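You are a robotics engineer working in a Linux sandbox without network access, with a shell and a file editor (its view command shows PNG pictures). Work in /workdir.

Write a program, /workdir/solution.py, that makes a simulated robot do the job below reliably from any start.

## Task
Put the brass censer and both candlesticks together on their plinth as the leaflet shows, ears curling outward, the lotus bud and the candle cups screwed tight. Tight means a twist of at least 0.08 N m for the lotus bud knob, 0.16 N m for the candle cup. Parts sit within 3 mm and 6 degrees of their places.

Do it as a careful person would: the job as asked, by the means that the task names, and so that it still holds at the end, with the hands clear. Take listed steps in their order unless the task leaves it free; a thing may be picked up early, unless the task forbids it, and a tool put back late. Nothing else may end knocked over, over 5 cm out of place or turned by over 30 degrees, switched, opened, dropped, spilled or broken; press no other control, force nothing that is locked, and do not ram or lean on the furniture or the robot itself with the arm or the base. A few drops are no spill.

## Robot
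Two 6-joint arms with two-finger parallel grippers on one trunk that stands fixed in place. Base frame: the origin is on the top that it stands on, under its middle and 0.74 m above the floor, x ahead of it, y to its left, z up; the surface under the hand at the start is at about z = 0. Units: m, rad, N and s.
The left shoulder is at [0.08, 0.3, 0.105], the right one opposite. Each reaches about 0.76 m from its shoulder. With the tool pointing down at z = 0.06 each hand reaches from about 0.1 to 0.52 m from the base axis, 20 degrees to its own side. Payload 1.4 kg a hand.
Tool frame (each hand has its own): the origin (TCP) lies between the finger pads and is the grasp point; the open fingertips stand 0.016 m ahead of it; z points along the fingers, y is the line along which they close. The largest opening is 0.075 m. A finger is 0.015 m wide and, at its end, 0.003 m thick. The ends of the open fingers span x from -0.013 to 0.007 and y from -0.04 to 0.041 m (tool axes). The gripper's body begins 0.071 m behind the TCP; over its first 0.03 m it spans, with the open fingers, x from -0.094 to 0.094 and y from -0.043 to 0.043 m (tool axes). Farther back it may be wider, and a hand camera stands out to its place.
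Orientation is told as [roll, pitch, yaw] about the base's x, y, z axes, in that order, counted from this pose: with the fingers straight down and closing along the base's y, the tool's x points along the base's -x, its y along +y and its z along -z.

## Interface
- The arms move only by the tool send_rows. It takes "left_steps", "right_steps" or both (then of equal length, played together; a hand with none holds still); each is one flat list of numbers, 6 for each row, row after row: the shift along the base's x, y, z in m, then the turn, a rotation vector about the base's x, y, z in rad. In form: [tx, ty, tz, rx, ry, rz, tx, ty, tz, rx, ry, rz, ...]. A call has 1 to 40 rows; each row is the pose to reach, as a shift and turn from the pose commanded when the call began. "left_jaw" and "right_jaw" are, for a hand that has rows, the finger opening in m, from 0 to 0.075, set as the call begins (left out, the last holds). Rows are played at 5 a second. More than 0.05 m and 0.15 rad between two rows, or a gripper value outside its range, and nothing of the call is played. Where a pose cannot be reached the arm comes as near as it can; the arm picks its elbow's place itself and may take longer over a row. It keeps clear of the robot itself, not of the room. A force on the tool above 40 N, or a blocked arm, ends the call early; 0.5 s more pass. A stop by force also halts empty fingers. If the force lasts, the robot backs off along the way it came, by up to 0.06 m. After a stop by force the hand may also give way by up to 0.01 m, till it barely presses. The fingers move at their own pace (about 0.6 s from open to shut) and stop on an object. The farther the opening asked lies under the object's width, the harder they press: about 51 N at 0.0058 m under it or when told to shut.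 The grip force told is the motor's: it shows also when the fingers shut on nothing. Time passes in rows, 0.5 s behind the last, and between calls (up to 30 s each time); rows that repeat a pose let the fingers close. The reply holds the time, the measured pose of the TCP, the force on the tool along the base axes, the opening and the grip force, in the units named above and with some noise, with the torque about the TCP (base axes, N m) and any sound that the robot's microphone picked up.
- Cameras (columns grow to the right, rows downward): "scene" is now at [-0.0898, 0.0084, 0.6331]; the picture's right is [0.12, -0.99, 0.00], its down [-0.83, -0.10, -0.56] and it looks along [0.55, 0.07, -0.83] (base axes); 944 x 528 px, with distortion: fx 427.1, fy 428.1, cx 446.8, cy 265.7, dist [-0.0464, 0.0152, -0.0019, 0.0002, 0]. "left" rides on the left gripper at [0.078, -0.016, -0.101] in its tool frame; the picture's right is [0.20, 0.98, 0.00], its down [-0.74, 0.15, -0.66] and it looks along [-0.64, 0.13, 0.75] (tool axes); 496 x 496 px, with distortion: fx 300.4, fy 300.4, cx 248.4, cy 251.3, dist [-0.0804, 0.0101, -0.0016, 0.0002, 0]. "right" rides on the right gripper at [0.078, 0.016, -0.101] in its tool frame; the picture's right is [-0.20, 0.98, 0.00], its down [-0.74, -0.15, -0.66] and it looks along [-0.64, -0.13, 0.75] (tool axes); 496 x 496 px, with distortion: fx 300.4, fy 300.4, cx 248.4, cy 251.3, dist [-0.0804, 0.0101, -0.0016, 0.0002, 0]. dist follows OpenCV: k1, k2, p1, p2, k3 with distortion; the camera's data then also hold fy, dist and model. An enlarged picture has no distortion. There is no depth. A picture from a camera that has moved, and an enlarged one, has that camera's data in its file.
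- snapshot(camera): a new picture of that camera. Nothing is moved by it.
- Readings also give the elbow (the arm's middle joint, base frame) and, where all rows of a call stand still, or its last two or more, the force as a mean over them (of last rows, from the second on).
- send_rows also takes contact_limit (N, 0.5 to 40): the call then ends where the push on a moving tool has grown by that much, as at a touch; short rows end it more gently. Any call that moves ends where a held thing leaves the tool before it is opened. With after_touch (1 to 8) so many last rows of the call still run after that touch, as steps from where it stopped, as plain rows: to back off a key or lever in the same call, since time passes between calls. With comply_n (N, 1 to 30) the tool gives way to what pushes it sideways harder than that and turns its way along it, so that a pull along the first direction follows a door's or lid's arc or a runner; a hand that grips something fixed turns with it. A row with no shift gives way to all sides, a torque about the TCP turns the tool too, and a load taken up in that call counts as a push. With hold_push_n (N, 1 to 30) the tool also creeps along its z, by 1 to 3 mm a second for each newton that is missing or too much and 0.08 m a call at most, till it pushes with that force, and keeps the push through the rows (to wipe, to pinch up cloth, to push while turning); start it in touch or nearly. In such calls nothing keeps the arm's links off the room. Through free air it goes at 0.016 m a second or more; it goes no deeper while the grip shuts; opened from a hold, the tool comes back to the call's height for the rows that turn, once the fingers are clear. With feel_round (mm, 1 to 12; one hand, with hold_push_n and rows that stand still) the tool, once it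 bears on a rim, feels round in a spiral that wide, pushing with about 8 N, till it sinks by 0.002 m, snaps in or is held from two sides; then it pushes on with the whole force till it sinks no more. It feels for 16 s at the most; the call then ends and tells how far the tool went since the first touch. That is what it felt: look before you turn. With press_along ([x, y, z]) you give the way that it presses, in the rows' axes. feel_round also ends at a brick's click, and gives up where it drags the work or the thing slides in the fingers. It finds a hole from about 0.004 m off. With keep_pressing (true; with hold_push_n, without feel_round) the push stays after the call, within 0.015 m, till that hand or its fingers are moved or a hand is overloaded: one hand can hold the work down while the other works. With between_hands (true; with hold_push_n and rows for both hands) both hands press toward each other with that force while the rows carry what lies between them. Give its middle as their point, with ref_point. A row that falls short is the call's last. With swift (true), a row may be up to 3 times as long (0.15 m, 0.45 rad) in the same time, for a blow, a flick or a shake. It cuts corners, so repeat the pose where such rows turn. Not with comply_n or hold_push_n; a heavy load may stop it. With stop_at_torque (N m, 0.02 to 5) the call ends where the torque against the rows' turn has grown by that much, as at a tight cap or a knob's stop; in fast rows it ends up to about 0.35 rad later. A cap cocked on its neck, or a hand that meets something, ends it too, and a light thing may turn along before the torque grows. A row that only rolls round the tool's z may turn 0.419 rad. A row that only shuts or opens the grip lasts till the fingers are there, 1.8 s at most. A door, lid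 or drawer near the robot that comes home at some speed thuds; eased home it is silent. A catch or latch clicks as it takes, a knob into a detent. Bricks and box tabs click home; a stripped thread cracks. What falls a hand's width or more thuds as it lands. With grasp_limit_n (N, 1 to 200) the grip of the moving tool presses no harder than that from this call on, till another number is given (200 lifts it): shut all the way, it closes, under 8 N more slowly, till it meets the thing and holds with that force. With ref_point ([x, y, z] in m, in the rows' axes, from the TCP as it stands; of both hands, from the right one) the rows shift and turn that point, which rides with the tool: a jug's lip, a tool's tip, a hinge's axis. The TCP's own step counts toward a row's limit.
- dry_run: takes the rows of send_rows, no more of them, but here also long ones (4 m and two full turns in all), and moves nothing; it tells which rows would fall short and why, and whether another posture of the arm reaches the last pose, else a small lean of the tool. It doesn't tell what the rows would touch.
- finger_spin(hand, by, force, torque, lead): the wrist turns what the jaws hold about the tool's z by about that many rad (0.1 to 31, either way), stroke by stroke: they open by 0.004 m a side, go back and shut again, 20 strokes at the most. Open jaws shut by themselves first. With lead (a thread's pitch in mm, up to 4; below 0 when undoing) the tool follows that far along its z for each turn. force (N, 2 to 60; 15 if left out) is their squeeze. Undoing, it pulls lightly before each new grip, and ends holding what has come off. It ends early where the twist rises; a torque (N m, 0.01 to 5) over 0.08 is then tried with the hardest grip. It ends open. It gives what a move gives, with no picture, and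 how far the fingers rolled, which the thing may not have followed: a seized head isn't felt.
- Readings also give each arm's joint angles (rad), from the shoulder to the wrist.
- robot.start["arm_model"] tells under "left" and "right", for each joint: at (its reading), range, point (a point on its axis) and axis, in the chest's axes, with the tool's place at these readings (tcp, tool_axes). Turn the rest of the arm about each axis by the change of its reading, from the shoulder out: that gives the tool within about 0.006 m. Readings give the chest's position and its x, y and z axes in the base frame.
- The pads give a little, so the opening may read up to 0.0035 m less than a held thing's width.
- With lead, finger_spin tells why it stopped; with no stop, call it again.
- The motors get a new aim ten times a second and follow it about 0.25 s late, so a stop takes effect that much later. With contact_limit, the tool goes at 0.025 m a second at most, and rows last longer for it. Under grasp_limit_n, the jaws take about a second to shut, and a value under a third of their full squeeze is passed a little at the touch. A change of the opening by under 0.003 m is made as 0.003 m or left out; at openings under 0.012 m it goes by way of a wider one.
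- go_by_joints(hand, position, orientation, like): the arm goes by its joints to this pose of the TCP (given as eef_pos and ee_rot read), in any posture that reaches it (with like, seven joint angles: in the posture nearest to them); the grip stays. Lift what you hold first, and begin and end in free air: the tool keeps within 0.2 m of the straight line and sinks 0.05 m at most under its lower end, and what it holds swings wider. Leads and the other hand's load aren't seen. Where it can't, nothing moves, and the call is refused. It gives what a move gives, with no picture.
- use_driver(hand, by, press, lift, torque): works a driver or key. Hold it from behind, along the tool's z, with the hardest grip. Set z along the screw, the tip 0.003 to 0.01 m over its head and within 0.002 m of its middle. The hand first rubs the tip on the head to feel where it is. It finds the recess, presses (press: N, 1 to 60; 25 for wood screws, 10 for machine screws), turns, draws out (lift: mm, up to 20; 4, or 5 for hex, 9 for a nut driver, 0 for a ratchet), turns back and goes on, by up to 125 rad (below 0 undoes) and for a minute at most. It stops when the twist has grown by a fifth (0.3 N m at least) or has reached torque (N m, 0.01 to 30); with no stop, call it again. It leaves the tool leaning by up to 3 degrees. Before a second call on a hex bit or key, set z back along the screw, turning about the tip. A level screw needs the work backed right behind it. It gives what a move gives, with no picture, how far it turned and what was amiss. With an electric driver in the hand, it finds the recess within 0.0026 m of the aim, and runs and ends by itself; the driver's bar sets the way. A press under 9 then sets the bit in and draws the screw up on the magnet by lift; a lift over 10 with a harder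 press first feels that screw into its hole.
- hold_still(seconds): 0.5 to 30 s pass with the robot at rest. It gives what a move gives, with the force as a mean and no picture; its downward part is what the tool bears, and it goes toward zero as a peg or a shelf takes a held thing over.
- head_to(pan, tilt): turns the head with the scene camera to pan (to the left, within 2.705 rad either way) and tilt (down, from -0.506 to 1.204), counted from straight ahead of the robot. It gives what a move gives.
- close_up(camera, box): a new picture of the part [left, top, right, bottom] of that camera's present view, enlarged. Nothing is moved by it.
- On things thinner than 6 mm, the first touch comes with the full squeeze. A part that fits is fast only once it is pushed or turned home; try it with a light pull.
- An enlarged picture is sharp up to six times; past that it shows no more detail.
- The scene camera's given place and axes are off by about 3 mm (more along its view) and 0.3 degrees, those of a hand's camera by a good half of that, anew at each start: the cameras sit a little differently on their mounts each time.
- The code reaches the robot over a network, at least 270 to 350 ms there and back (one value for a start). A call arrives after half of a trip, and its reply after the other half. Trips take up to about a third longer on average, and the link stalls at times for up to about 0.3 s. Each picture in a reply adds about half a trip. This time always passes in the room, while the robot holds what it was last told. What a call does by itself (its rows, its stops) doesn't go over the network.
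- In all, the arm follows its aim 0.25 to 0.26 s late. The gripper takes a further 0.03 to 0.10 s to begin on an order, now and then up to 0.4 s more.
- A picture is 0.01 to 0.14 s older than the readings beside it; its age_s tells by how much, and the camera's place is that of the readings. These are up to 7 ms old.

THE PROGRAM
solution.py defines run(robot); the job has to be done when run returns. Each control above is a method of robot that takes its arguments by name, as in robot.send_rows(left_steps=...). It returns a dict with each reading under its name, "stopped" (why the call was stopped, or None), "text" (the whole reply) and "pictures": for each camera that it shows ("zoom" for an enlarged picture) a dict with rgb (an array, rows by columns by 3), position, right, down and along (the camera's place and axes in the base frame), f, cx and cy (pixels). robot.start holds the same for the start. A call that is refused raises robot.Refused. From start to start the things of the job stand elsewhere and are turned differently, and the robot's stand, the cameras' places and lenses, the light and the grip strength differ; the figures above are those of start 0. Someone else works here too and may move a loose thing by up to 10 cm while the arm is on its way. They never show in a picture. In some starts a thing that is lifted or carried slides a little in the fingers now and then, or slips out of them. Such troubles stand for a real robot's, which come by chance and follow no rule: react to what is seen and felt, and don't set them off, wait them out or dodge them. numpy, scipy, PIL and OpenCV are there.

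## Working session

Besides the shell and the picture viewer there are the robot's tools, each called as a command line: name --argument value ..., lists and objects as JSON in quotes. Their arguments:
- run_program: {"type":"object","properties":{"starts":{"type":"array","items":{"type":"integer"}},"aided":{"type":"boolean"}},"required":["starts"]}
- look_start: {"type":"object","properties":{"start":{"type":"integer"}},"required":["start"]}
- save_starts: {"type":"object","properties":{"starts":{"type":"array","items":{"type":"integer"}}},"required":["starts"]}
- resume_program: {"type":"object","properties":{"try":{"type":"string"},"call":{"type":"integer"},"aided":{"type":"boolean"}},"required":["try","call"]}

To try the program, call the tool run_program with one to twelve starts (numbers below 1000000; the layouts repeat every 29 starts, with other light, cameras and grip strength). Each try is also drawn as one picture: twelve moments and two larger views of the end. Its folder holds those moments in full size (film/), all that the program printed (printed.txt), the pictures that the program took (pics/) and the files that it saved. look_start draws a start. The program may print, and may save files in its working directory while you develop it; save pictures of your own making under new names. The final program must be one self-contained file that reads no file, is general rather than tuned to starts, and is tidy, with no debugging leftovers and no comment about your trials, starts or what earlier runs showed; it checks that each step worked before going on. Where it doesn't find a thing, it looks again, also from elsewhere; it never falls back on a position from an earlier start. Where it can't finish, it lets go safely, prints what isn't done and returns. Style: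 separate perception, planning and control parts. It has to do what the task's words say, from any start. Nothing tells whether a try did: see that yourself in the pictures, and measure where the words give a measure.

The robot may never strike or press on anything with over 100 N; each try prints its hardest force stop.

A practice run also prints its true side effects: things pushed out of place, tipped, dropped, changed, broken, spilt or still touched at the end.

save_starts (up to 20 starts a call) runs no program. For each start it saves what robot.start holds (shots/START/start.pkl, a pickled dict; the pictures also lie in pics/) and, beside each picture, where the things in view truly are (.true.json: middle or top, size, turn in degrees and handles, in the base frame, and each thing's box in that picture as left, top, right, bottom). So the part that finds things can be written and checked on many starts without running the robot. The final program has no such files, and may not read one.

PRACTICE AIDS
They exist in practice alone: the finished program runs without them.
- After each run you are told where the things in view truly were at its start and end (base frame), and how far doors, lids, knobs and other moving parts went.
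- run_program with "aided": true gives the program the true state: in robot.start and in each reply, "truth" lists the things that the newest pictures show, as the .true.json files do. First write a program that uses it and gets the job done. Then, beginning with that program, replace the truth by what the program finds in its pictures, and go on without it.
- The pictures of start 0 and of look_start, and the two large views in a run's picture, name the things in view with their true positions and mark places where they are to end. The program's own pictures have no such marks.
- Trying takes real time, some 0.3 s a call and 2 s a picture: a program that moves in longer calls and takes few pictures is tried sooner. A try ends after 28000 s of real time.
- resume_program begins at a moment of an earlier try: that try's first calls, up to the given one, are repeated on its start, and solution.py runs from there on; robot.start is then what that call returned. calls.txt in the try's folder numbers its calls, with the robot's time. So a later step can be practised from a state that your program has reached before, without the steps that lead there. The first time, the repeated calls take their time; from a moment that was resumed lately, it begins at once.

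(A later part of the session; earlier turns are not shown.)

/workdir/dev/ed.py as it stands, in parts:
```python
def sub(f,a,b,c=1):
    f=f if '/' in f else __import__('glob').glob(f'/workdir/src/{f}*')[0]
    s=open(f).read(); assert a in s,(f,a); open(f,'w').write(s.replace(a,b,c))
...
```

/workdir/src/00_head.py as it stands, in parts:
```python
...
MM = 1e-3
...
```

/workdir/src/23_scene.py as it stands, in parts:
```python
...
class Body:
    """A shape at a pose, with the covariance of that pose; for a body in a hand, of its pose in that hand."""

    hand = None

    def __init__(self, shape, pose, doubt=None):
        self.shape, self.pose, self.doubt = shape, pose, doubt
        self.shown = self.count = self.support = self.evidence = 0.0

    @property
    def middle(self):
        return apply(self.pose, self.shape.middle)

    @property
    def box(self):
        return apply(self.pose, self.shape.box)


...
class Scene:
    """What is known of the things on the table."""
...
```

```bash
cd /workdir && cat src/70_look.py
```

```text
# =============================================================================
# Control: keeping an eye on things
# =============================================================================

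class Lookout:
    """Takes pictures and keeps the scene up to date from them.

    puzzles are where brass was seen but no part made out. unseen weighs the places to be searched.
    """

    TOUR = ((0.35, 0.41, 0.23, -0.55, 0.75, -0.3), (0.41, 0.36, 0.24, -0.75, 0.63, 0.65),
            (0.3, 0.33, 0.22, -0.44, 0.78, -0.35), (0.35, 0.29, 0.25, -0.91, 0.78, -0.35),
            (0.36, 0.27, 0.21, -0.48, 0.36, -0.27), (0.37, 0.25, 0.26, -0.35, 0.49, 0.53),
            (0.3, 0.16, 0.22, -0.9, 0.55, 0.24), (0.24, 0.08, 0.21, -0.54, 0.68, -0.71),
            (0.26, 0.06, 0.23, -0.09, 0.73, 0.16), (0.4, 0.02, 0.21, -0.44, 0.52, 0.18),
            (0.42, 0.13, 0.26, 0.23, 0.6, -0.38), (0.36, 0.17, 0.21, 0.1, 0.48, 0.24))
    HEAD_TOUR = (0.4, 0.75), (-0.4, 0.75), (0, 0.6), (0, 0.95)
    HEAD_SEARCH = (0, 1.05), (0.9, 1.0), (-0.9, 1.0)
    LOOKS = 18
    PLACES = np.array([place for place in level_grid((-0.01, 0.64), (-0.81, 0.82), 0.03, 0.03).reshape(-1, 3)
                       if 0.1 < np.hypot(place[0] - 0.06, abs(place[1]) - 0.3) < 0.6 and norm(place) > 0.1])

    def __init__(self, driver, scene, mover, rng):
        self.driver, self.scene, self.mover, self.rng = driver, scene, mover, rng
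        self.puzzles, self.unseen = [], np.ones(len(self.PLACES))

    def blockers(self, without=()):
        bodies = self.scene.things() + self.mover.bodies("left") + self.mover.bodies("right")
        return [body for body in bodies if body not in without]

    # --- Getting to know the robot and the table

    def survey(self):
        """Calibrates the arms and cameras, and finds all things."""
        views = self.calibrate()
        leaflet = find_leaflet(self.driver.rig.landmarks, self.rng)
        self.scene.fixtures += [leaflet] if leaflet else []
        self.search()
        if not self.scene.plinth.part:
            raise Trouble("the plinth is nowhere to be seen")
        self.level(views)
        self.measure_plinth(self.scene.plinth.part)
        self.scene.note_table()

    def calibrate(self):
        """Takes overlapping pictures with all cameras and adjusts the rig to them; returns the views."""
        driver, views = self.driver, []
        for side, arm in driver.arms.items():
            place = driver.pose(side)[:2, 3]
            driver.swing(side, [arm.backward(tool_pose([*place, *way[:1]], 0, way[1])) for way in ((0.165, 0.15), (0.23, 0.6))])
            driver.relax(side)
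            self.mover.travel(side, parked(arm))
        views += [driver.turn_head(*direction) for direction in self.HEAD_TOUR]
        views.append(driver.close_up("scene", np.array([[0.55, 0.25, 0.1], [0.55, -0.25, 0.1]]), 0.05))
        for side, arm in driver.arms.items():
            for x, y, z, heading, tilt, roll in self.TOUR:
                tool = tool_pose([x, y * arm.sign, z], heading * arm.sign, tilt) @ turn(2, roll * arm.sign)
                self.mover.travel(side, arm.backward(tool))
                views.append(driver.snapshot(side))
            self.mover.travel(side, parked(arm))
        fitting = driver.rig.calibrate(views)
        log("cal", fitting)  #D
        if np.median(fitting) < 15:
            raise Trouble("the pictures show too little to calibrate the arms")
        return views

    def level(self, views):
        """Lays the calibrated frame's z = 0 on the table, as the standing parts show it from several sides."""
        points, spreads, masks = [], [], [past_fingers(view) for view in views]
        for part in [part for part in self.scene.loose if lean_of(part.pose) < DEG]:
            seeing = [view for view, mask in zip(views, masks) if view.inside(pixels := view.pixels(part.box)).all()
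                      and mask[tuple(pixels.astype(int).T[::-1])].all()]
            seeing = [views[0]] + sorted(seeing, key=lambda view: -view.scale_at(part.middle))[:4]
            probe = Body(part.shape, part.pose, spread(4, 4, 5, 0.3, 0.3, 3))
            fit_bodies([probe], seeing, self.scene.things([part]), reach=6 * MM)
            if probe.support > SURE - 0.1:
                points.append(probe.pose[:3, 3])
                spreads.append(np.hypot(probe.doubt[2, 2] ** 0.5, 0.4 * MM))
        change = table_plane(np.reshape(points, (-1, 3)), np.array(spreads))
        log("level", mm(difference(change, np.eye(4))), "rest", (apply(change, np.reshape(points, (-1, 3)))[:, 2] / MM).round(1), (np.array(spreads) / MM).round(1))  #D
        self.driver.rig.move_frame(change)
        eye = self.driver.wide_view("scene").eye
        for body in self.scene.things():
            height, ray = body.pose[2, 3] * (lean_of(body.pose) > DEG), apply(change, body.pose[:3, 3]) - eye
            body.pose = make_pose(body.pose[:3, :3], eye + ray * (height - eye[2]) / ray[2])

    def measure_plinth(self, plinth):
        self.face(plinth.middle, 150)
        views = [self.driver.close_up("scene", apply(plinth.pose, [[x, 0, PLINTH_TOP]]), 0.085) for x in (-0.125, 0, 0.125)]
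        plinth.pose, plinth.doubt = standing(*plinth.pose[:2, 3], 0, yaw_of(plinth.pose)), spread(5, 5, 0.15, 0.03, 0.03, 2)
        self.fit([plinth], [view for view in views if view], [self.scene.plinth.part], 9 * MM, "plinth")
        plinth.pose = standing(*plinth.pose[:2, 3], 0, yaw_of(plinth.pose))

    # --- Finding things

    def search(self):
        """Looks until all is found: from the head, and then with an arm posed to show what was hidden."""
        boards = [body for body in self.scene.fixtures if body.shape.look == "paper"]
        self.unseen[:] = ~hidden(self.driver.wide_view("scene").eye, self.PLACES, boards)
        for side in SIDES:
            self.mover.park(side)
        for attempt in range(self.LOOKS):
            if self.scene.plinth.part and not self.scene.missing():
                break
            if attempt < len(self.HEAD_SEARCH):
                self.scan(self.driver.turn_head(*self.HEAD_SEARCH[attempt]))
            elif attempt == len(self.HEAD_SEARCH):
                self.check_seats()
            else:
                with contextlib.suppress(Trouble):
                    self.look_from_elsewhere()

    def look_from_elsewhere(self):
        driver, lookouts = self.driver, {}
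        for side, arm in driver.arms.items():
            own = (self.PLACES[:, 1] * arm.sign > -0.05) & (self.unseen > 0.02 * self.unseen.max())
            if own.any():
                lookouts[side] = best_lookout(arm, driver.wide_view(side), driver.rig.mounts[side],
                                              driver.wide_view("scene").eye, self.PLACES[own], self.unseen[own],
                                              self.scene, self.rng)
        side = max(lookouts, key=lambda side: lookouts[side][0])
        log("  lookout", side, round(lookouts[side][0], 1), "of", self.unseen.sum().round(1), lookouts[side][2].round(2))  #D
        self.mover.park(OTHER[side])
        self.mover.travel(side, lookouts[side][1], WIDE_OPEN)
        self.review(side, lookouts[side][2], 200)

    def review(self, side, point, border=130):
        """Looks around a point from the head and from a hand. Returns whether anything has changed."""
        view = self.face(point, border) or self.driver.snapshot("scene")
        return self.scan(view) | self.scan(self.driver.snapshot(side))

    def scan(self, view):
        """Forgets the parts that a wide view shows to be gone, and notes new ones. Returns whether there were any."""
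        scene = self.scene
        if not scene.plinth.part:
            scene.plinth.part = find_plinth(view, self.blockers())
        before = [part for part in scene.things() if part.shape.holds]
        shares = dict(zip(before, brass_shown(view, before, self.blockers(before))))
        log("  scan", view.camera, [(p.shape.name[-4:], round(float(a), 2), round(float(b), 2), round(float(c), 2)) for p, (a, b, c) in shares.items() if a > 0.3 and b < 0.75])  #D
        keep("scan", view, bodies=[(b.shape.name, b.pose) for b in scene.things()], qs=dict(self.driver.q))  #D
        for part, (shown, _, bare) in shares.items():
            if shown > 0.35 and bare > 0.5 and (view.camera == "scene" or well_seen(view, part.middle[None], [])[0]):
                scene.forget(part)
        if scene.missing():
            self.unseen[well_seen(view, self.PLACES, self.blockers(scene.things()))] *= 0.15
            self.unseen[well_seen(view, self.PLACES, self.blockers())] *= 0.3
        tried = [] if scene.missing() else list(self.puzzles)
        while blobs := [(place, radius) for place, radius in brass_blobs(view, self.blockers())
                        if all(norm(place - other) > 0.012 for other in tried)]:
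            tried.append(blobs[0][0])
            part = self.examine(view.camera, *blobs[0])
            if not part:
                self.note_puzzle(blobs[0][0])
                continue
            scene.loose.append(part)
            scene.fixtures += post_under(part)
            if scene.shortage(part.shape) < 0:
                twins = [twin for twin in scene.loose if twin.shape is part.shape]
                unseen = [twin for twin in twins if twin in shares and shares[twin][0] <= 0.35]
                for twin in unseen or [min(twins, key=lambda twin: twin.support)]:
                    scene.forget(twin)
        return set(before) != {part for part in scene.things() if part.shape.holds}

    def note_puzzle(self, place):
        if all(norm(place - other) > 0.02 for other in self.puzzles):
            self.unseen[norm(self.PLACES - place) < 0.04] += 3
        self.puzzles.append(place)

    def examine(self, camera, place, radius):
        """The part that a patch of brass is: standing as usual, or else a missing one that has fallen."""
        view, known, plinth = self.driver.close_up(camera, place[None], radius + 0.035), self.blockers(), self.scene.plinth.part
        if view is None:
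            return None
        part = identify(view, place, radius, [(shape, rest) for shape in PARTS for rest in usual_rests(shape)], known)
        if not part and self.scene.table is not None:
            on_plinth = plinth.shape.distance(apply(inverse(plinth.pose), place[None]))[0] < 0.01
            part = identify(view, place, radius, [(shape, shift(z=height) @ rest) for shape in self.scene.missing()
                                                  for rest in shape.rests for height in (0, PLINTH_TOP)[:1 + on_plinth]], known)
        log("  blob", camera, place.round(3), round(radius, 3), part and (part.shape.name, part.pose[:3, 3].round(4), round(part.support, 2), round(lean_of(part.pose) / DEG)))  #D
        keep("blob", view, place=place, radius=radius, bodies=[(b.shape.name, b.pose) for b in self.scene.things()], qs=dict(self.driver.q), post=[(part.shape.name, part.pose)] if part else [])  #D
        return part

    def check_plinth(self):
        """Finds the plinth anew; if it has been moved, all that is on it goes along."""
        known = self.scene.plinth.part
        found = find_plinth(self.face(known.middle, 150) or self.driver.snapshot("scene"), self.blockers([known]))
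        if found:
            offset = inverse(known.pose) @ found.pose
            found.pose = found.pose @ turn(2, np.pi * (offset[0, 0] < 0))
            self.measure_plinth(found)
            if found.support > LIKELY and norm(difference(found.pose, known.pose) * [1, 1, 0, 0, 0, 0.15]) > 3 * MM:
                self.scene.carry(self.scene.plinth, found.pose @ inverse(known.pose))

    def check_seats(self):
        """Looks whether missing parts are in or on their seats."""
        for seat in self.scene.seats if self.scene.table is not None else ():
            if not seat.part and seat.base.part and self.scene.shortage(seat.shape) > 0:
                heights = {0.0, seat.thread, min(seat.entry, 0.02)}
                parts = [Body(seat.shape, seat.raised(height), spread(3, 3, 1.5, 4, 4, 4)) for height in heights]
                views = self.zooms(np.concatenate([part.box for part in parts]))
                for part in parts:
                    self.fit([part], views, tag="seat")
                part = max(parts, key=lambda part: part.support)
                if part.support > SURE and brass_shown(views[0], [part], [])[0][1] > 0.7:
                    self.settle(seat, part)

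    def settle(self, seat, part):
        """Notes a part as seated if it is, and else as loose."""
        self.scene.forget(part)
        self.scene.fill(seat if seat.base and seat.takes(part) else Seat(part.shape), part)

    # --- Measuring things

    def face(self, point, border=70):
        """Turns the head to a point unless that is well in view; returns the new view, if any."""
        view = self.driver.wide_view("scene")
        if view.inside(view.pixels(point), border):
            return None
        way = point - view.eye
        return self.driver.turn_head(np.arctan2(way[1], way[0]), min(1.2, np.arctan2(-way[2], norm(way[:2]))))

    def zooms(self, points):
        """Enlarged pictures of points, from the head and from each hand that has them before its camera."""
        middle = points.mean(0)
        self.face(middle)
        cameras = [side for side in SIDES if norm(self.driver.pose(side)[:3, 3] - middle) < 0.6]
        views = [self.driver.close_up(camera, points, 0.009) for camera in ["scene", *cameras]]
        return [view for view in views if view]

    def watch(self, seat, part, side, tools):
        """Poses the idle arm to show a part at its seat from the side, clear of the other at all its tool poses."""
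        driver, idle, arm = self.driver, OTHER[side], self.driver.arms[side]
        busy = [robot_bodies(side, arm.frames(q, arm.true_links), driver.width(side))
                for q in [*arm.solve(np.array(tools)), driver.q[side]] if np.isfinite(q).all()]
        guide, members = self.guide(seat)
        posture = best_watch(driver.arms[idle], driver.wide_view(idle), driver.rig.mounts[idle], driver.width(idle),
                             [part, guide], self.scene.things([seat.part, *members]),
                             apply(tools[0], driver.rig.mounts[side][:3, 3]), busy, self.scene.floor(), self.rng)
        log("  watch", idle, None if posture is None else (driver.arms[idle].forward(posture)[:3, 3] - seat.pose[:3, 3]).round(2))  #D
        if posture is not None:
            with contextlib.suppress(Trouble):
                self.mover.travel(idle, posture)

    def fit(self, bodies, views, without=(), reach=4 * MM, tag=""):
        prior = [(b.shape if b.shape.name == "stack" else b.shape.name, b.pose, b.doubt) for b in bodies]  #D
        fitted = fit_bodies(bodies, views, self.blockers([*bodies, *without]), reach)
        log_fit(self, tag, bodies, views, fitted, prior, without, reach)  #D
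        return fitted

    def locate(self, part):
        """Measures a loose part, and with it the hand that is about to take it."""
        upright = lean_of(part.pose) < 1.5 * DEG and abs(part.pose[2, 3]) < 3 * MM
        tilt = 0.2 if upright else 2 if part.shape is EAR else 5
        part.doubt = spread(3, 3, 0.5 if upright else 1.2, tilt, tilt, 4)
        views = self.fit([part], self.zooms(part.box), reach=9 * MM, tag="locate")
        if part.support < LIKELY:
            self.scene.forget(part)
            raise Trouble(f"the {part.shape.name} is not where it was")
        self.driver.adopt(views)

    def guide(self, seat):
        """What a seat is on, as one body with its origin at the seat's mouth, and the parts that this is made of."""
        on_plinth = seat.base is self.scene.plinth
        parts = [seat.base.part] if on_plinth else [p for p in self.scene.stack(seat.base) if p is not seat.part]
        guide = merged(parts, seat.raised(seat.entry))
        guide.doubt = spread(0.6, 0.6, 0.15, 0.03, 0.03, 0.15) if on_plinth else spread(1, 1, 0.2, 0.1, 0.1, 1)
        return guide, parts

    def around(self, seat):
        """Points around the mouth of a seat; on the plinth they take in an end of it."""
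        length, width = {STAND: (0.175, 0.05), FOOT: (0.05, 0.05)}.get(seat.shape, (0.03, 0.03))
        return apply(seat.raised(seat.entry - 0.02), [(x, y, 0) for x in (-length, length) for y in (-width, width)])

    def measure_grip(self, seat=None):
        """Measures how the gripped part sits in the hand, and with it the seat that it is near.

        It is taken to sit as before, unless it fits the pictures clearly better as having slid or
        swung. Away from a seat, pictures that show nothing clear leave it as it was.
        """
        grip = self.scene.grip
        part, tool = grip.part, self.driver.pose(grip.side)
        part.pose = tool @ grip.pose
        views = self.zooms(np.r_[part.box, self.around(seat)] if seat else part.box)
        guide, members = self.guide(seat) if seat else (None, [])
        fits = []
        for body in grip_guesses(grip, tool):
            bodies = [body] + ([copy.copy(guide)] if seat else [])
            fitted = self.fit(bodies, views, [part] + members, tag="grip")
            fits.append(((body.borne_out - 0.4).sum() * (1 if fits else 1.15) + 2 * (not fits), bodies, fitted))
            merit, bodies, fitted = best = max(fits, key=lambda fit: fit[0])
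            if merit > 12 and bodies[0].support > (SURE + 0.03 if len(fits) > 4 else SURE if best is fits[0] else 1):
                break
        if merit < 9 or bodies[0].borne_out.mean() < LIKELY + 0.08:
            if seat:
                raise Trouble(f"the {part.shape.name} cannot be made out in the hand")
            return
        self.driver.adopt(fitted)
        part.pose = bodies[0].pose
        grip.pose = inverse(self.driver.pose(grip.side)) @ part.pose
        self.driver.load_point[grip.side] = apply(grip.pose, part.shape.centre)
        if best is not fits[0] or merit > grip.anchored_by:
            grip.anchor, grip.anchored_by = grip.pose, merit
        if seat:
            self.note_guide(seat, bodies[1])

    def block_hangs(self, grip):
        """Whether the tenon of a lifted ear is seen to be still in wood."""
        tenon = Body(TENON, self.driver.pose(grip.side) @ grip.pose)
        hands = [body for body in self.blockers() if body.shape.look == "robot"]
        shares = np.array([brass_shown(view, [tenon], hands)[0] for view in self.zooms(tenon.box)])
        log("  tenon", shares.round(2).tolist())  #D
        return shares[:, 0] @ shares[:, 2] > 0.6 * max(shares[:, 0].sum(), 0.3)

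    def sight_offered(self, side):
        """The gripped part as the other hand sees it."""
        part = self.scene.grip.part
        probe = Body(part.shape, part.pose, spread(1.5, 1.5, 1.5, 0.5, 0.5, 0.5))
        view = self.driver.close_up(side, part.box, 0.009)
        views = self.fit([probe], [view] if view else [], [part], 6 * MM, "offered")
        if probe.support < LIKELY:
            raise Trouble(f"the {side} hand does not see the {part.shape.name}")
        self.driver.adopt(views)
        return probe

    def note_guide(self, seat, guide):
        """Shifts and turns what a seat is on to where it was seen."""
        if guide.support < LIKELY - 0.15:
            raise Trouble(f"the {seat.base.shape.name} is not where it was")
        mouth = seat.raised(seat.entry)
        self.scene.carry(seat.base, standing(*guide.pose[:2, 3], mouth[2, 3], yaw_of(guide.pose)) @ inverse(mouth))

    def inspect(self, seat):
        """Measures how a part sits in its seat: as it should, unless another pose fits the pictures clearly better."""
        part = seat.part
        guide, members = self.guide(seat)
        views = self.zooms(np.r_[part.box, self.around(seat)])
        tilt = 0.2 if seat.base is self.scene.plinth else 1.0
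        tries = []
        for doubt in spread(1, 1, 1.5 if seat.twist else 0.3, tilt, tilt, 2), spread(2, 2, 2, 2, 2, 3):
            bodies = [Body(part.shape, part.pose, doubt), copy.copy(guide)]
            tries.append((bodies, self.fit(bodies, views, [part] + members, tag="inspect")))
        (probe, guide), views = max(tries, key=lambda fit: fit[0][0].support + 0.04 * (fit is tries[0]))
        if probe.support < LIKELY + 0.03:
            self.scene.forget(part)
            raise Trouble(f"the {part.shape.name} is not seen in its seat")
        self.note_guide(seat, guide)
        self.driver.adopt(views)
        part.pose = probe.pose
        log("  SEAT", part.shape.name, (np.array(seat.error(part)) / [MM, MM, DEG]).round(1), round(lean_of(part.pose) / DEG, 1))  #D
        self.settle(seat, part)
        if not seat.part:
            raise Trouble(f"the {part.shape.name} does not sit right")
```

```bash
cd /workdir && cat > /tmp/e.py <<'EOF'
exec(open('dev/ed.py').read())
sub('23','''    """A shape at a pose, with the covariance of that pose; for a body in a hand, of its pose in that hand."""

    hand = None
''','''    """A shape at a pose, with the covariance of that pose; for a body in a hand, of its pose in that hand."""

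    hand, times_taken = None, 0
''')
sub('23','''        self.shown = self.count = self.support = self.evidence = 0.0
''','''        self.shown = self.support = self.evidence = 0.0
        self.borne_out = np.zeros(0)
''')
EOF
python3 /tmp/e.py; grep -n "count" dev/rec.py dev/ofl.py src/35_fit.py src/40_find.py | head; cat dev/rec.py; cat /tmp/s8.py; cat dev/mk.sh dev/few.py; sed -n 170,259p src/35_fit.py
```

```text
src/35_fit.py:80:    def __init__(self, view, body, others=(), count=220):
src/35_fit.py:83:        gap = max(1.0, 2 * extent / count)
src/40_find.py:62:    count, labels, boxes, _ = cv2.connectedComponentsWithStats(grown(brass, 2))
import pickle, time, traceback
np.set_printoptions(precision=4,suppress=True,linewidth=200)
_LOG=open('log.txt','w')
_REC=None
def log(*a): print(f'[{_REC.n if _REC else 0} {_REC.clock if _REC else 0:.0f}s]',*a,file=_LOG,flush=True)
class Recorder:
    def __init__(s,robot):
        global _REC; _REC=s
        s._r=robot; s.start=robot.start; s.Refused=robot.Refused; s.n=0; s.f=open('rec.pkl','wb'); s.truth=robot.start.get('truth'); s.clock=0
    def __getattr__(s,name):
        def f(**k):
            r=getattr(s._r,name)(**k); s.n+=1; s.clock=r.get('clock',s.clock)
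            if r.get('truth'): s.truth=r['truth']
            pickle.dump(dict(n=s.n,name=name,args=k,reply={a:b for a,b in r.items() if a!='pictures'},npic=len(r['pictures'])),s.f); s.f.flush()
            extra=[l for l in r['text'].split('\n') if not l.startswith(('left_','right_','chest','clock','head pan','truth')) and 'joints allow' not in l]
            if r['stopped'] or (extra and name not in('snapshot','close_up')): log(name,'STOPPED' if r['stopped'] else 'says',r['stopped'],extra)
            return r
        return f
_VF=open('views.pkl','wb')
def keep(tag,view,**k):
    pickle.dump(dict(tag=tag,n=getattr(view,'n',_REC.n),camera=view.camera,pose=view.pose,q=view.q,lag=view.lag,**k),_VF); _VF.flush()
import io
_SHAPES=lambda:{s.name:s for s in list(PARTS)+[PLINTH,EAR_POST,POST]}
class _P(pickle.Pickler):
    def persistent_id(s,o):
        if isinstance(o,Shape) and o.name in _SHAPES(): return ('shape',o.name)
        if isinstance(o,Recorder): return ('robot',)
        if isinstance(o,Hold):
            for sh in PARTS:
                if o in sh.holds: return ('hold',sh.name,sh.holds.index(o))
        if isinstance(o,View): return ('none',)
        if isinstance(o,np.ndarray) and o.ndim==3 and o.dtype==np.uint8: return ('img',o.shape)
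class _U(pickle.Unpickler):
    def find_class(s,m,n): return globals()[n] if m=='solution_x' else super().find_class(m,n)
    def persistent_load(s,p): return _SHAPES()[p[1]] if p[0]=='shape' else _SHAPES()[p[1]].holds[p[2]] if p[0]=='hold' else _REC if p[0]=='robot' else np.zeros(p[1],np.uint8) if p[0]=='img' else None
def checkpoint(o,tag=''):
    import sys,types
    m=sys.modules.setdefault('solution_x',types.ModuleType('solution_x'))
    for k,c in list(globals().items()):
        if isinstance(c,type) and c.__module__==__name__ or isinstance(c,type) and c.__module__=='solution_x': c.__module__='solution_x'; setattr(m,k,c)
    log('CHECKPOINT',_REC.n,tag); f=open(f'ck_{_REC.n}.pkl','wb'); _P(f).dump(o); f.close()
def restore(run,n):
    import glob
    o=_U(open(glob.glob(f'/workdir/runs/{run}')[0]+f'/ck_{n}.pkl','rb')).load(); return o
def mm(step): return (np.array(step)/np.repeat([MM,DEG],3)).round(1)

_view_of=Driver.view_of
def _vo(s,picture,camera):
    v=_view_of(s,picture,camera); v.n=_REC.n; return v
Driver.view_of=_vo
def truth_error(b):
    c=[np.array(t['centre']) for t in _REC.truth or [] if b.shape.name in t['name']]
    if not c: return ''
    e=min((b.middle-p for p in c),key=norm)
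    return f'ERR{(e/MM).round(1)}' if norm(e)<0.03 else ''
def log_fit(L,tag,bodies,views,fitted,prior,without,reach):
    d=L.driver; found=fit_bodies.found
    pri=[(([(p.corners,p.look,p.give,p.round) for p in n.pieces] if not isinstance(n,str) else n),p,c) for n,p,c in prior]
    pickle.dump(dict(tag='fit',what=tag,n=_REC.n,views=[(v.n,v.camera,v.pose) for v in views],doubts=[v.doubt for v in views],hands=[b.hand for b in bodies],prior=pri,post=[b.pose for b in bodies],support=[b.support for b in bodies],reach=reach,
        others=[(b.shape.name,b.pose) for b in L.blockers([*bodies,*without]) if b.shape.look!='robot'],frames={s:d.frames(s) for s in SIDES},widths={s:d.width(s) for s in SIDES},gains=d.rig.gains),_VF); _VF.flush()
    def S(a): return np.array2string(a,separator=' ',max_line_width=200).replace('  ',' ').replace('  ',' ')
    log('  ',tag,' | '.join(f"{b.shape.name[-5:]} {S(mm(difference(b.pose,p[1])))} {b.support:.2f} "+','.join(f'{len(found[k][0])}:{found[k][1].mean():.2f}' for k in found if k[1]==i)+' '+truth_error(b) for i,(b,p) in enumerate(zip(bodies,prior))),
        *[f'cam{S(mm(difference(w.pose,v.pose))[:3])}' for v,w in zip(views,fitted) if v.camera!='scene'])
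def after_survey(job):
    sc=job.scene; checkpoint(job,'survey')
    L=[b for b in sc.fixtures if b.shape.name=='leaflet']
    log('LEAFLET',[(b.pose[:3,3].round(3),round(yaw_of(b.pose)/DEG),b.shape.low.round(3),b.shape.high.round(3)) for b in L],'MISSING',[s.name for s in sc.missing()])
    if L and _REC.truth:
        P=apply(L[0].pose,L[0].shape.corners); job.lookout.face(P.mean(0),200); keep('leaflet',job.driver.close_up('scene',P,0.0))
exec(open('/workdir/dev/plan_ck.py').read().split("if __name__")[0])
for run,n in(('023_start1',444),('023_start13',324),('023_start0',708),('023_start1',239)):
    job=restore(run,n); sc=job.scene; seats=sc.pending()
    for p in sc.loose:
        if p.shape is seats[0].shape:
            src=job.planner.source(p)
            for arm in job.driver.arms.values(): print(run,p.shape.name,p.pose[:3,3].round(3),p.pose[:3,2].round(2),arm.side,[(lean_deg(g),round(g.cost,1)) for g in sorted(src.grasps(arm),key=lambda g:g.cost)][:8])
    t=time.time(); print(dry(job),time.time()-t)
#!/bin/bash
cd /workdir; cat src/[0-8]*.py dev/rec.py "$@" > solution.py; python3 -m py_compile solution.py; date
Job.TRIES_FOR_A_STEP=9
    weight = sense * contrast ** 2 / (contrast ** 2 + 0.06 ** 2) * (here >= left) * (here > right)
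    place = offsets[10:-10] + 0.25 * (left - right) / np.minimum(left - 2 * here + right, -1e-6)
    best = np.argsort(-weight, 1)[:, :3]
    weight = np.take_along_axis(weight, best, 1)
    return np.where(weight > 0, np.take_along_axis(place, best, 1), 0), weight


def fit_bodies(bodies, views, others=(), reach=0.004):
    """Moves bodies and cameras, within their doubts, so that the outlines lie on the pictures' edges.

    reach is how far off a body may be. Sets each body's pose, doubt, shown (the share of its outline
    that is not hidden), support (the share of that which was found), borne_out (how well each point
    was found, in the views that agree) and evidence (by what length the found outline outweighs the
    rest). Returns copies of the views with their new poses and doubts.
    """
    views = [copy.copy(view) for view in views]
    things = list(bodies) + views
    priors = [thing.pose for thing in things]
    pairs = list(itertools.product(range(len(views)), range(len(bodies))))
    posed = 6 * len(things)
    stiffness = block_diag(*[np.linalg.inv(thing.doubt) for thing in things],
                           np.eye(len(pairs)), np.eye(len(pairs)) / 1.2 ** 2)
    extra, links = np.zeros(2 * len(pairs)), np.eye(len(stiffness))
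    for v, b in pairs:
        if bodies[b].hand == views[v].camera:
            first = 6 * (len(bodies) + v)
            links[6 * b:6 * b + 6, first:first + 6] = -lever(shift(*views[v].eye), bodies[b].pose[:3, 3])
    stiffness = links.T @ stiffness @ links
    normal, found = stiffness, {}
    for stage, (search, width) in enumerate(((0, 3.0), (6, 2.5), (4, 1.4), (3, 0.9))):
        sets = []
        for pair, (v, b) in enumerate(pairs):
            view, body = views[v], bodies[b]
            outline = Outline(view, body, [o for o in bodies if o is not body] + list(others))
            if len(outline) < 10:
                continue
            grow = max(1.0, outline.scale / 3500)
            if stage == 0:
                move, score = best_shift(view, outline, reach * outline.scale)
                if score < 0.12:
                    continue
                offsets, weights = (outline.normals @ move)[:, None], np.ones((len(outline), 1))
            else:
                offsets, weights = edges_near(view, outline, int(search * grow))
            if stage < 2:
                weights = weights * (outline.looks != "steel")[:, None]
            sets.append((pair, outline, offsets, weights, width * grow))
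        for _ in range(2 if stage == 0 else 4):
            away = np.r_[np.concatenate([difference(t.pose, p) for t, p in zip(things, priors)]), extra]
            normal, slope, found = stiffness.copy(), stiffness @ away, {}
            for pair, outline, offsets, weights, sigma in sets:
                v, b = pairs[pair]
                view, body = views[v], bodies[b]
                places = apply(body.pose, outline.points)
                local = apply(inverse(view.pose), places)
                pull = np.c_[outline.normals, -(outline.normals * local[:, :2]).sum(1) / local[:, 2]]
                pull = (pull * view.focal[0] / local[:, 2:]) @ view.pose[:3, :3].T
                give = outline.give * abs((pull @ body.pose[:3, :3])[:, :2] * outline.points[:, :2]).sum(1)
                bias, swell, blur = pair, len(pairs) + pair, np.hypot(0.25, EDGE_BIAS * outline.scale)
                moved = ((view.pixels(places) - outline.pixels) * outline.normals).sum(1) + extra[bias] * blur
                misses = (moved + give * (extra[swell] - 1))[:, None] - offsets
                widths = np.hypot(sigma, give)[:, None] if stage else np.full((len(outline), 1), 1e3)
                odds = weights * np.exp(-0.5 * (misses / widths) ** 2)
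                trust = odds.sum(1) / (odds.sum(1) + 0.12)
                miss = (odds * misses).sum(1) / (odds.sum(1) + 1e-9)
                noise = np.hypot(np.hypot(0.3 if stage else 1.5, ROUGHNESS[body.shape.look] * outline.scale), 0.8 * give)
                weight = trust / noise ** 2 * EDGE_POINTS / max(len(outline), 100)
                rows = np.c_[pull, np.cross(places - body.pose[:3, 3], pull),
                             -pull, -np.cross(places - view.eye, pull), np.full(len(pull), blur), give]
                used = np.r_[6 * b + np.arange(6), 6 * (len(bodies) + v) + np.arange(6), posed + bias, posed + swell]
                normal[np.ix_(used, used)] += rows.T @ (rows * weight[:, None])
                slope[used] += rows.T @ (weight * miss)
                found[v, b] = outline, trust
            change = -np.linalg.solve(normal, slope)
            for thing, step in zip(things, change[:posed].reshape(-1, 6)):
                thing.pose = nudge(thing.pose, step)
            extra += change[posed:]
    covariance = np.linalg.inv(normal)
    for index, thing in enumerate(things):
        thing.doubt = covariance[6 * index:6 * index + 6, 6 * index:6 * index + 6]
    for b, body in enumerate(bodies):
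        seen = [(outline, trust) for (_, own), (outline, trust) in found.items() if own == b]
        body.shown = max((len(outline) / outline.whole for outline, _ in seen), default=0.0)
        body.support = float(np.concatenate([trust for _, trust in seen]).mean()) if seen else 0.0
        body.borne_out = np.concatenate([[]] + [trust for _, trust in seen if trust.mean() > 0.45])
        body.evidence = sum((trust - 0.55).sum() * outline.spacing for outline, trust in seen)
    fit_bodies.found = {k: (*v, None) for k, v in found.items()}  #D
    return views
```

```bash
cd /workdir && dev/mk.sh dev/few.py && cat > /tmp/c1.py <<'EOF'
exec(open('/workdir/dev/ofl.py').read())
sc=Scene()
for s in sc.seats: print(s.shape.name, round(s.entry/MM,1), s.thread, (s.shape.corners[:,2]==0).sum(), s.shape.corners[:,2].min())
EOF
python3 /tmp/c1.py; cat dev/plan_ck.py; cat dev/plan_test.py
```

```text
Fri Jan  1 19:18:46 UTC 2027
censer stand 5.0 0.0 4 0.0
candlestick foot 5.0 0.0 40 0.0
candlestick foot 5.0 0.0 40 0.0
censer bowl 10.0 0.0 4 0.0
censer lid 7.0 0.0 40 0.0
lotus bud 8.0 0.006200000000000001 40 0.0
censer ear 22.0 0.0 4 0.0
censer ear 22.0 0.0 4 0.0
fluted stem 112.3 0.0 40 0.0
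fluted stem 112.3 0.0 40 0.0
drip pan 62.3 0.0 40 0.0
drip pan 62.3 0.0 40 0.0
plain neck 46.3 0.0 40 0.0
plain neck 46.3 0.0 40 0.0
candle cup 8.3 0.004200000000000001 40 0.0
candle cup 8.3 0.004200000000000001 40 0.0
exec(open('/workdir/dev/ofl.py').read())
def log(*a): pass
def lean_deg(g): return round(np.arccos(-g.pose[2,2])/DEG)
def dry(job,verbose=False):
    sc,pl,ARMS=job.scene,job.planner,job.driver.arms; out=[]; n=0
    while (seats:=sc.pending()) and n<32:
        n+=1; sh=seats[0].shape; nm=sh.name.split()[-1]; t0=time.time()
        def force(seat):
            b=seat.part or next((b for b in sc.loose if b.shape is sh),None) or Body(sh,None); b.pose=seat.pose; sc.fill(seat,b); seat.tight=True
        if seats[0].part: seats[0].tight=True; continue
        if not any(b.shape is sh for b in sc.loose): out.append(nm+'?'); force(seats[0]); continue
        try: m=pl.next_move(seats)
        except Trouble as e: out.append(nm.upper()+'!take'); force(seats[0]); continue
        g=m.grasp; tag=f"{nm}:{g.side[0]}{lean_deg(g)}/{g.cost:.0f}"
        if m.seat is None: out.append(nm.upper()+'!plan'); force(seats[0]); continue
        sc.forget(m.part); sc.grip=Grip(g.side,m.part,g.hold,inverse(g.pose))
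        for k in range(4):
            if sp:=pl.target(m.seat).spin_for(ARMS[g.side],sc.grip): break
            h=pl.handover(sc.grip,m.seat)
            if not h: tag+='!HAND'; continue
            g=h.taking; tag+=f">{g.side[0]}{lean_deg(g)}h{sh.holds.index(g.hold)}/{h.cost:.0f}"; sc.grip=Grip(g.side,m.part,g.hold,inverse(g.pose))
        m.part.pose=m.seat.pose@turn(2,sp[0] if sp else 0); sc.fill(m.seat,m.part)
        if m.seat.base is None: tag+='R'
        if m.seat.twist:
            for P,L in((3,10),(16,5)):
                s=pl.stroke(m.seat,P,L); tag+=f"[{s.grasp.side[0]}{(s.begin-s.end)/DEG:.0f}]" if s else '[NONE]'
            m.seat.tight=True
        if time.time()-t0>6: tag+=f'({time.time()-t0:.0f}s)'
        if verbose or g.cost>6 or '[' in tag or 'R' in tag or '>' in tag or '!' in tag: out.append(tag)
    return ' '.join(out)
def survey_ck(run):
    l=[l for l in open(rundir(run)+'/log.txt') if 'CHECKPOINT' in l and 'survey' in l]
    return restore(os.path.basename(rundir(run)),int(l[0].split()[3])) if l else None
if __name__=='__main__':
    for a in sys.argv[1:]:
        t0=time.time(); job=restore(a.split(':')[0],int(a.split(':')[1])) if ':' in a else survey_ck(a)
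        print(a,dry(job) if job else 'no survey',f'{time.time()-t0:.0f}s',flush=True)
exec(open('/workdir/dev/fit_test.py').read().split("if __name__")[0])
from off import things
ARMS={s:Arm(s) for s in SIDES}
def world(i):
    T=things(i); sc=Scene(); sc.loose=[body_of(t) for t in T if t['name'] in SH]; p=[t for t in T if 'plinth' in t['name']][0]
    for b in sc.loose:
        if b.shape is EAR: b.pose=b.pose@shift(-0.0025)@turn(1,3*DEG); sc.fixtures+=post_under(b)
        if b.shape is KNOB: b.pose=standing(*b.middle[:2],0,np.arctan2(b.pose[1,2],b.pose[0,2]))@(lambda r:turn(2,-np.arctan2(r[1,2],r[0,2]))@r)(usual_rests(KNOB)[0])
    sc.plinth.part=Body(PLINTH,standing(*p['centre'][:2],0,np.radians(p['yaw'])))
    sc.fixtures.append(Body(Shape('leaflet',plate([(0,0),(160,285),(200,285),(250,0)],500)),shift(0.53,0.1)))
    sc.note_table(); return sc
def lean_deg(g): return round(np.arccos(-g.pose[2,2])/DEG)
if __name__=='__main__':
  for i in map(int,sys.argv[1:]) if sys.argv[1:] else range(29):
    sc=world(i); pl=Planner(ARMS,sc,np.random.default_rng(0)); out=[]; t0=time.time(); n=0
    while (seats:=sc.pending()) and n<30:
        n+=1; sh=seats[0].shape; nm=sh.name.split()[-1]
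        def force(seat):
            b=next((b for b in sc.loose if b.shape is sh),None) or Body(sh,None); b.pose=seat.pose; sc.fill(seat,b); seat.tight=True
        if not any(b.shape is sh for b in sc.loose): out.append('?'); force(seats[0]); continue
        try: m=pl.next_move(seats)
        except Trouble as e: out.append(nm.upper()+'!take'); force(seats[0]); continue
        g=m.grasp; tag=f"{nm}:{g.side[0]}{lean_deg(g)}/{g.cost:.0f}"
        if m.seat is None: out.append(nm.upper()+'!plan'); force(seats[0]); continue
        sc.forget(m.part); sc.grip=Grip(g.side,m.part,g.hold,inverse(g.pose))
        sp=pl.target(m.seat).spin_for(ARMS[g.side],sc.grip)
        if not sp:
            h=pl.handover(sc.grip,m.seat)
            if not h: out.append(tag+'!HAND'); sc.grip=None; m.part.pose=m.seat.pose; sc.fill(m.seat,m.part); continue
            g=h.taking; tag+=f">{g.side[0]}{lean_deg(g)}h{EAR.holds.index(g.hold) if sh is EAR else ''}/{h.cost:.0f}"; sc.grip=Grip(g.side,m.part,g.hold,inverse(g.pose)); sp=pl.target(m.seat).spin_for(ARMS[g.side],sc.grip)
        m.part.pose=m.seat.pose@turn(2,sp[0]); sc.fill(m.seat,m.part)
        if m.seat.base is None: tag+='R'
        if m.seat.twist:
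            for P,L in((3,10),(16,5)):
                s=pl.stroke(m.seat,P,L); tag+=f"[{s.grasp.side[0]}{lean_deg(s.grasp)},{(s.begin-s.end)/DEG:.0f}]" if s else '[NONE]'
            m.seat.tight=True
        if g.cost>6 or '[' in tag or 'R' in tag or '>' in tag: out.append(tag)
    print(i,' '.join(out),f'{time.time()-t0:.0f}s',flush=True)
```

```bash
cd /workdir && (timeout 400 python3 /tmp/s8.py 2>&1 | tail -20) & cd /workdir && timeout 560 python3 dev/plan_test.py 2>&1 | tail -32; wait
```

```text
0 bud:r52/2[l30,120][r23,75] ear:r23/6 ? ? cup:r45/1[r30,105][r30,75] cup:r30/1[r30,90][l23,75] 15s
1 bud:r112/3>l45h/4[r23,120][r23,75] cup:r38/1[l30,120][r23,75] ? 17s
Traceback (most recent call last):
  File "/workdir/dev/plan_test.py", line 31, in <module>
    m.part.pose=m.seat.pose@turn(2,sp[0]); sc.fill(m.seat,m.part)
                                   ~~^^^
TypeError: 'NoneType' object is not subscriptable
023_start1 lotus bud [ 0.178 -0.528  0.011] [-0.56  0.81  0.15] left []
023_start1 lotus bud [ 0.178 -0.528  0.011] [-0.56  0.81  0.15] right [(68, np.float64(1.1)), (75, np.float64(1.2)), (60, np.float64(1.2)), (82, np.float64(1.3)), (90, np.float64(1.5)), (60, np.float64(1.6)), (68, np.float64(1.7)), (98, np.float64(1.7))]
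bud:r105/2>l38h0/4[r120][r75] cup:r38/1[l120][l75] cup:r38/1[r105][r75] 13.713454961776733
023_start13 lotus bud [ 0.179 -0.32   0.01 ] [-0.63  0.76  0.12] left []
023_start13 lotus bud [ 0.179 -0.32   0.01 ] [-0.63  0.76  0.12] right []
bud:r90/5!HAND!HAND!HAND!HAND[r120][r75](8s) cup:l45/1[l120][l75] cup:r38/1[r120][r75] 19.806042671203613
023_start0 fluted stem [ 0.123 -0.369  0.   ] [-0.  0.  1.] left []
023_start0 fluted stem [ 0.123 -0.369  0.   ] [-0.  0.  1.] right [(30, np.float64(2.6))]
stem:r30/3R cup:r45/1[r105][r75] cup:r38/1[l90][l75] 8.943371295928955
023_start1 censer lid [ 0.143 -0.41   0.   ] [0. 0. 1.] left []
023_start1 censer lid [ 0.143 -0.41   0.   ] [0. 0. 1.] right [(0, np.float64(0.7)), (23, np.float64(0.7)), (15, np.float64(0.8)), (15, np.float64(1.1)), (30, np.float64(1.3)), (23, np.float64(1.3)), (30, np.float64(1.5)), (8, np.float64(2.2))]
bud:r105/2>l38h0/4[r120][r75] cup:r38/1[l120][l75] cup:r38/1[r105][r75] 13.660712718963623
```

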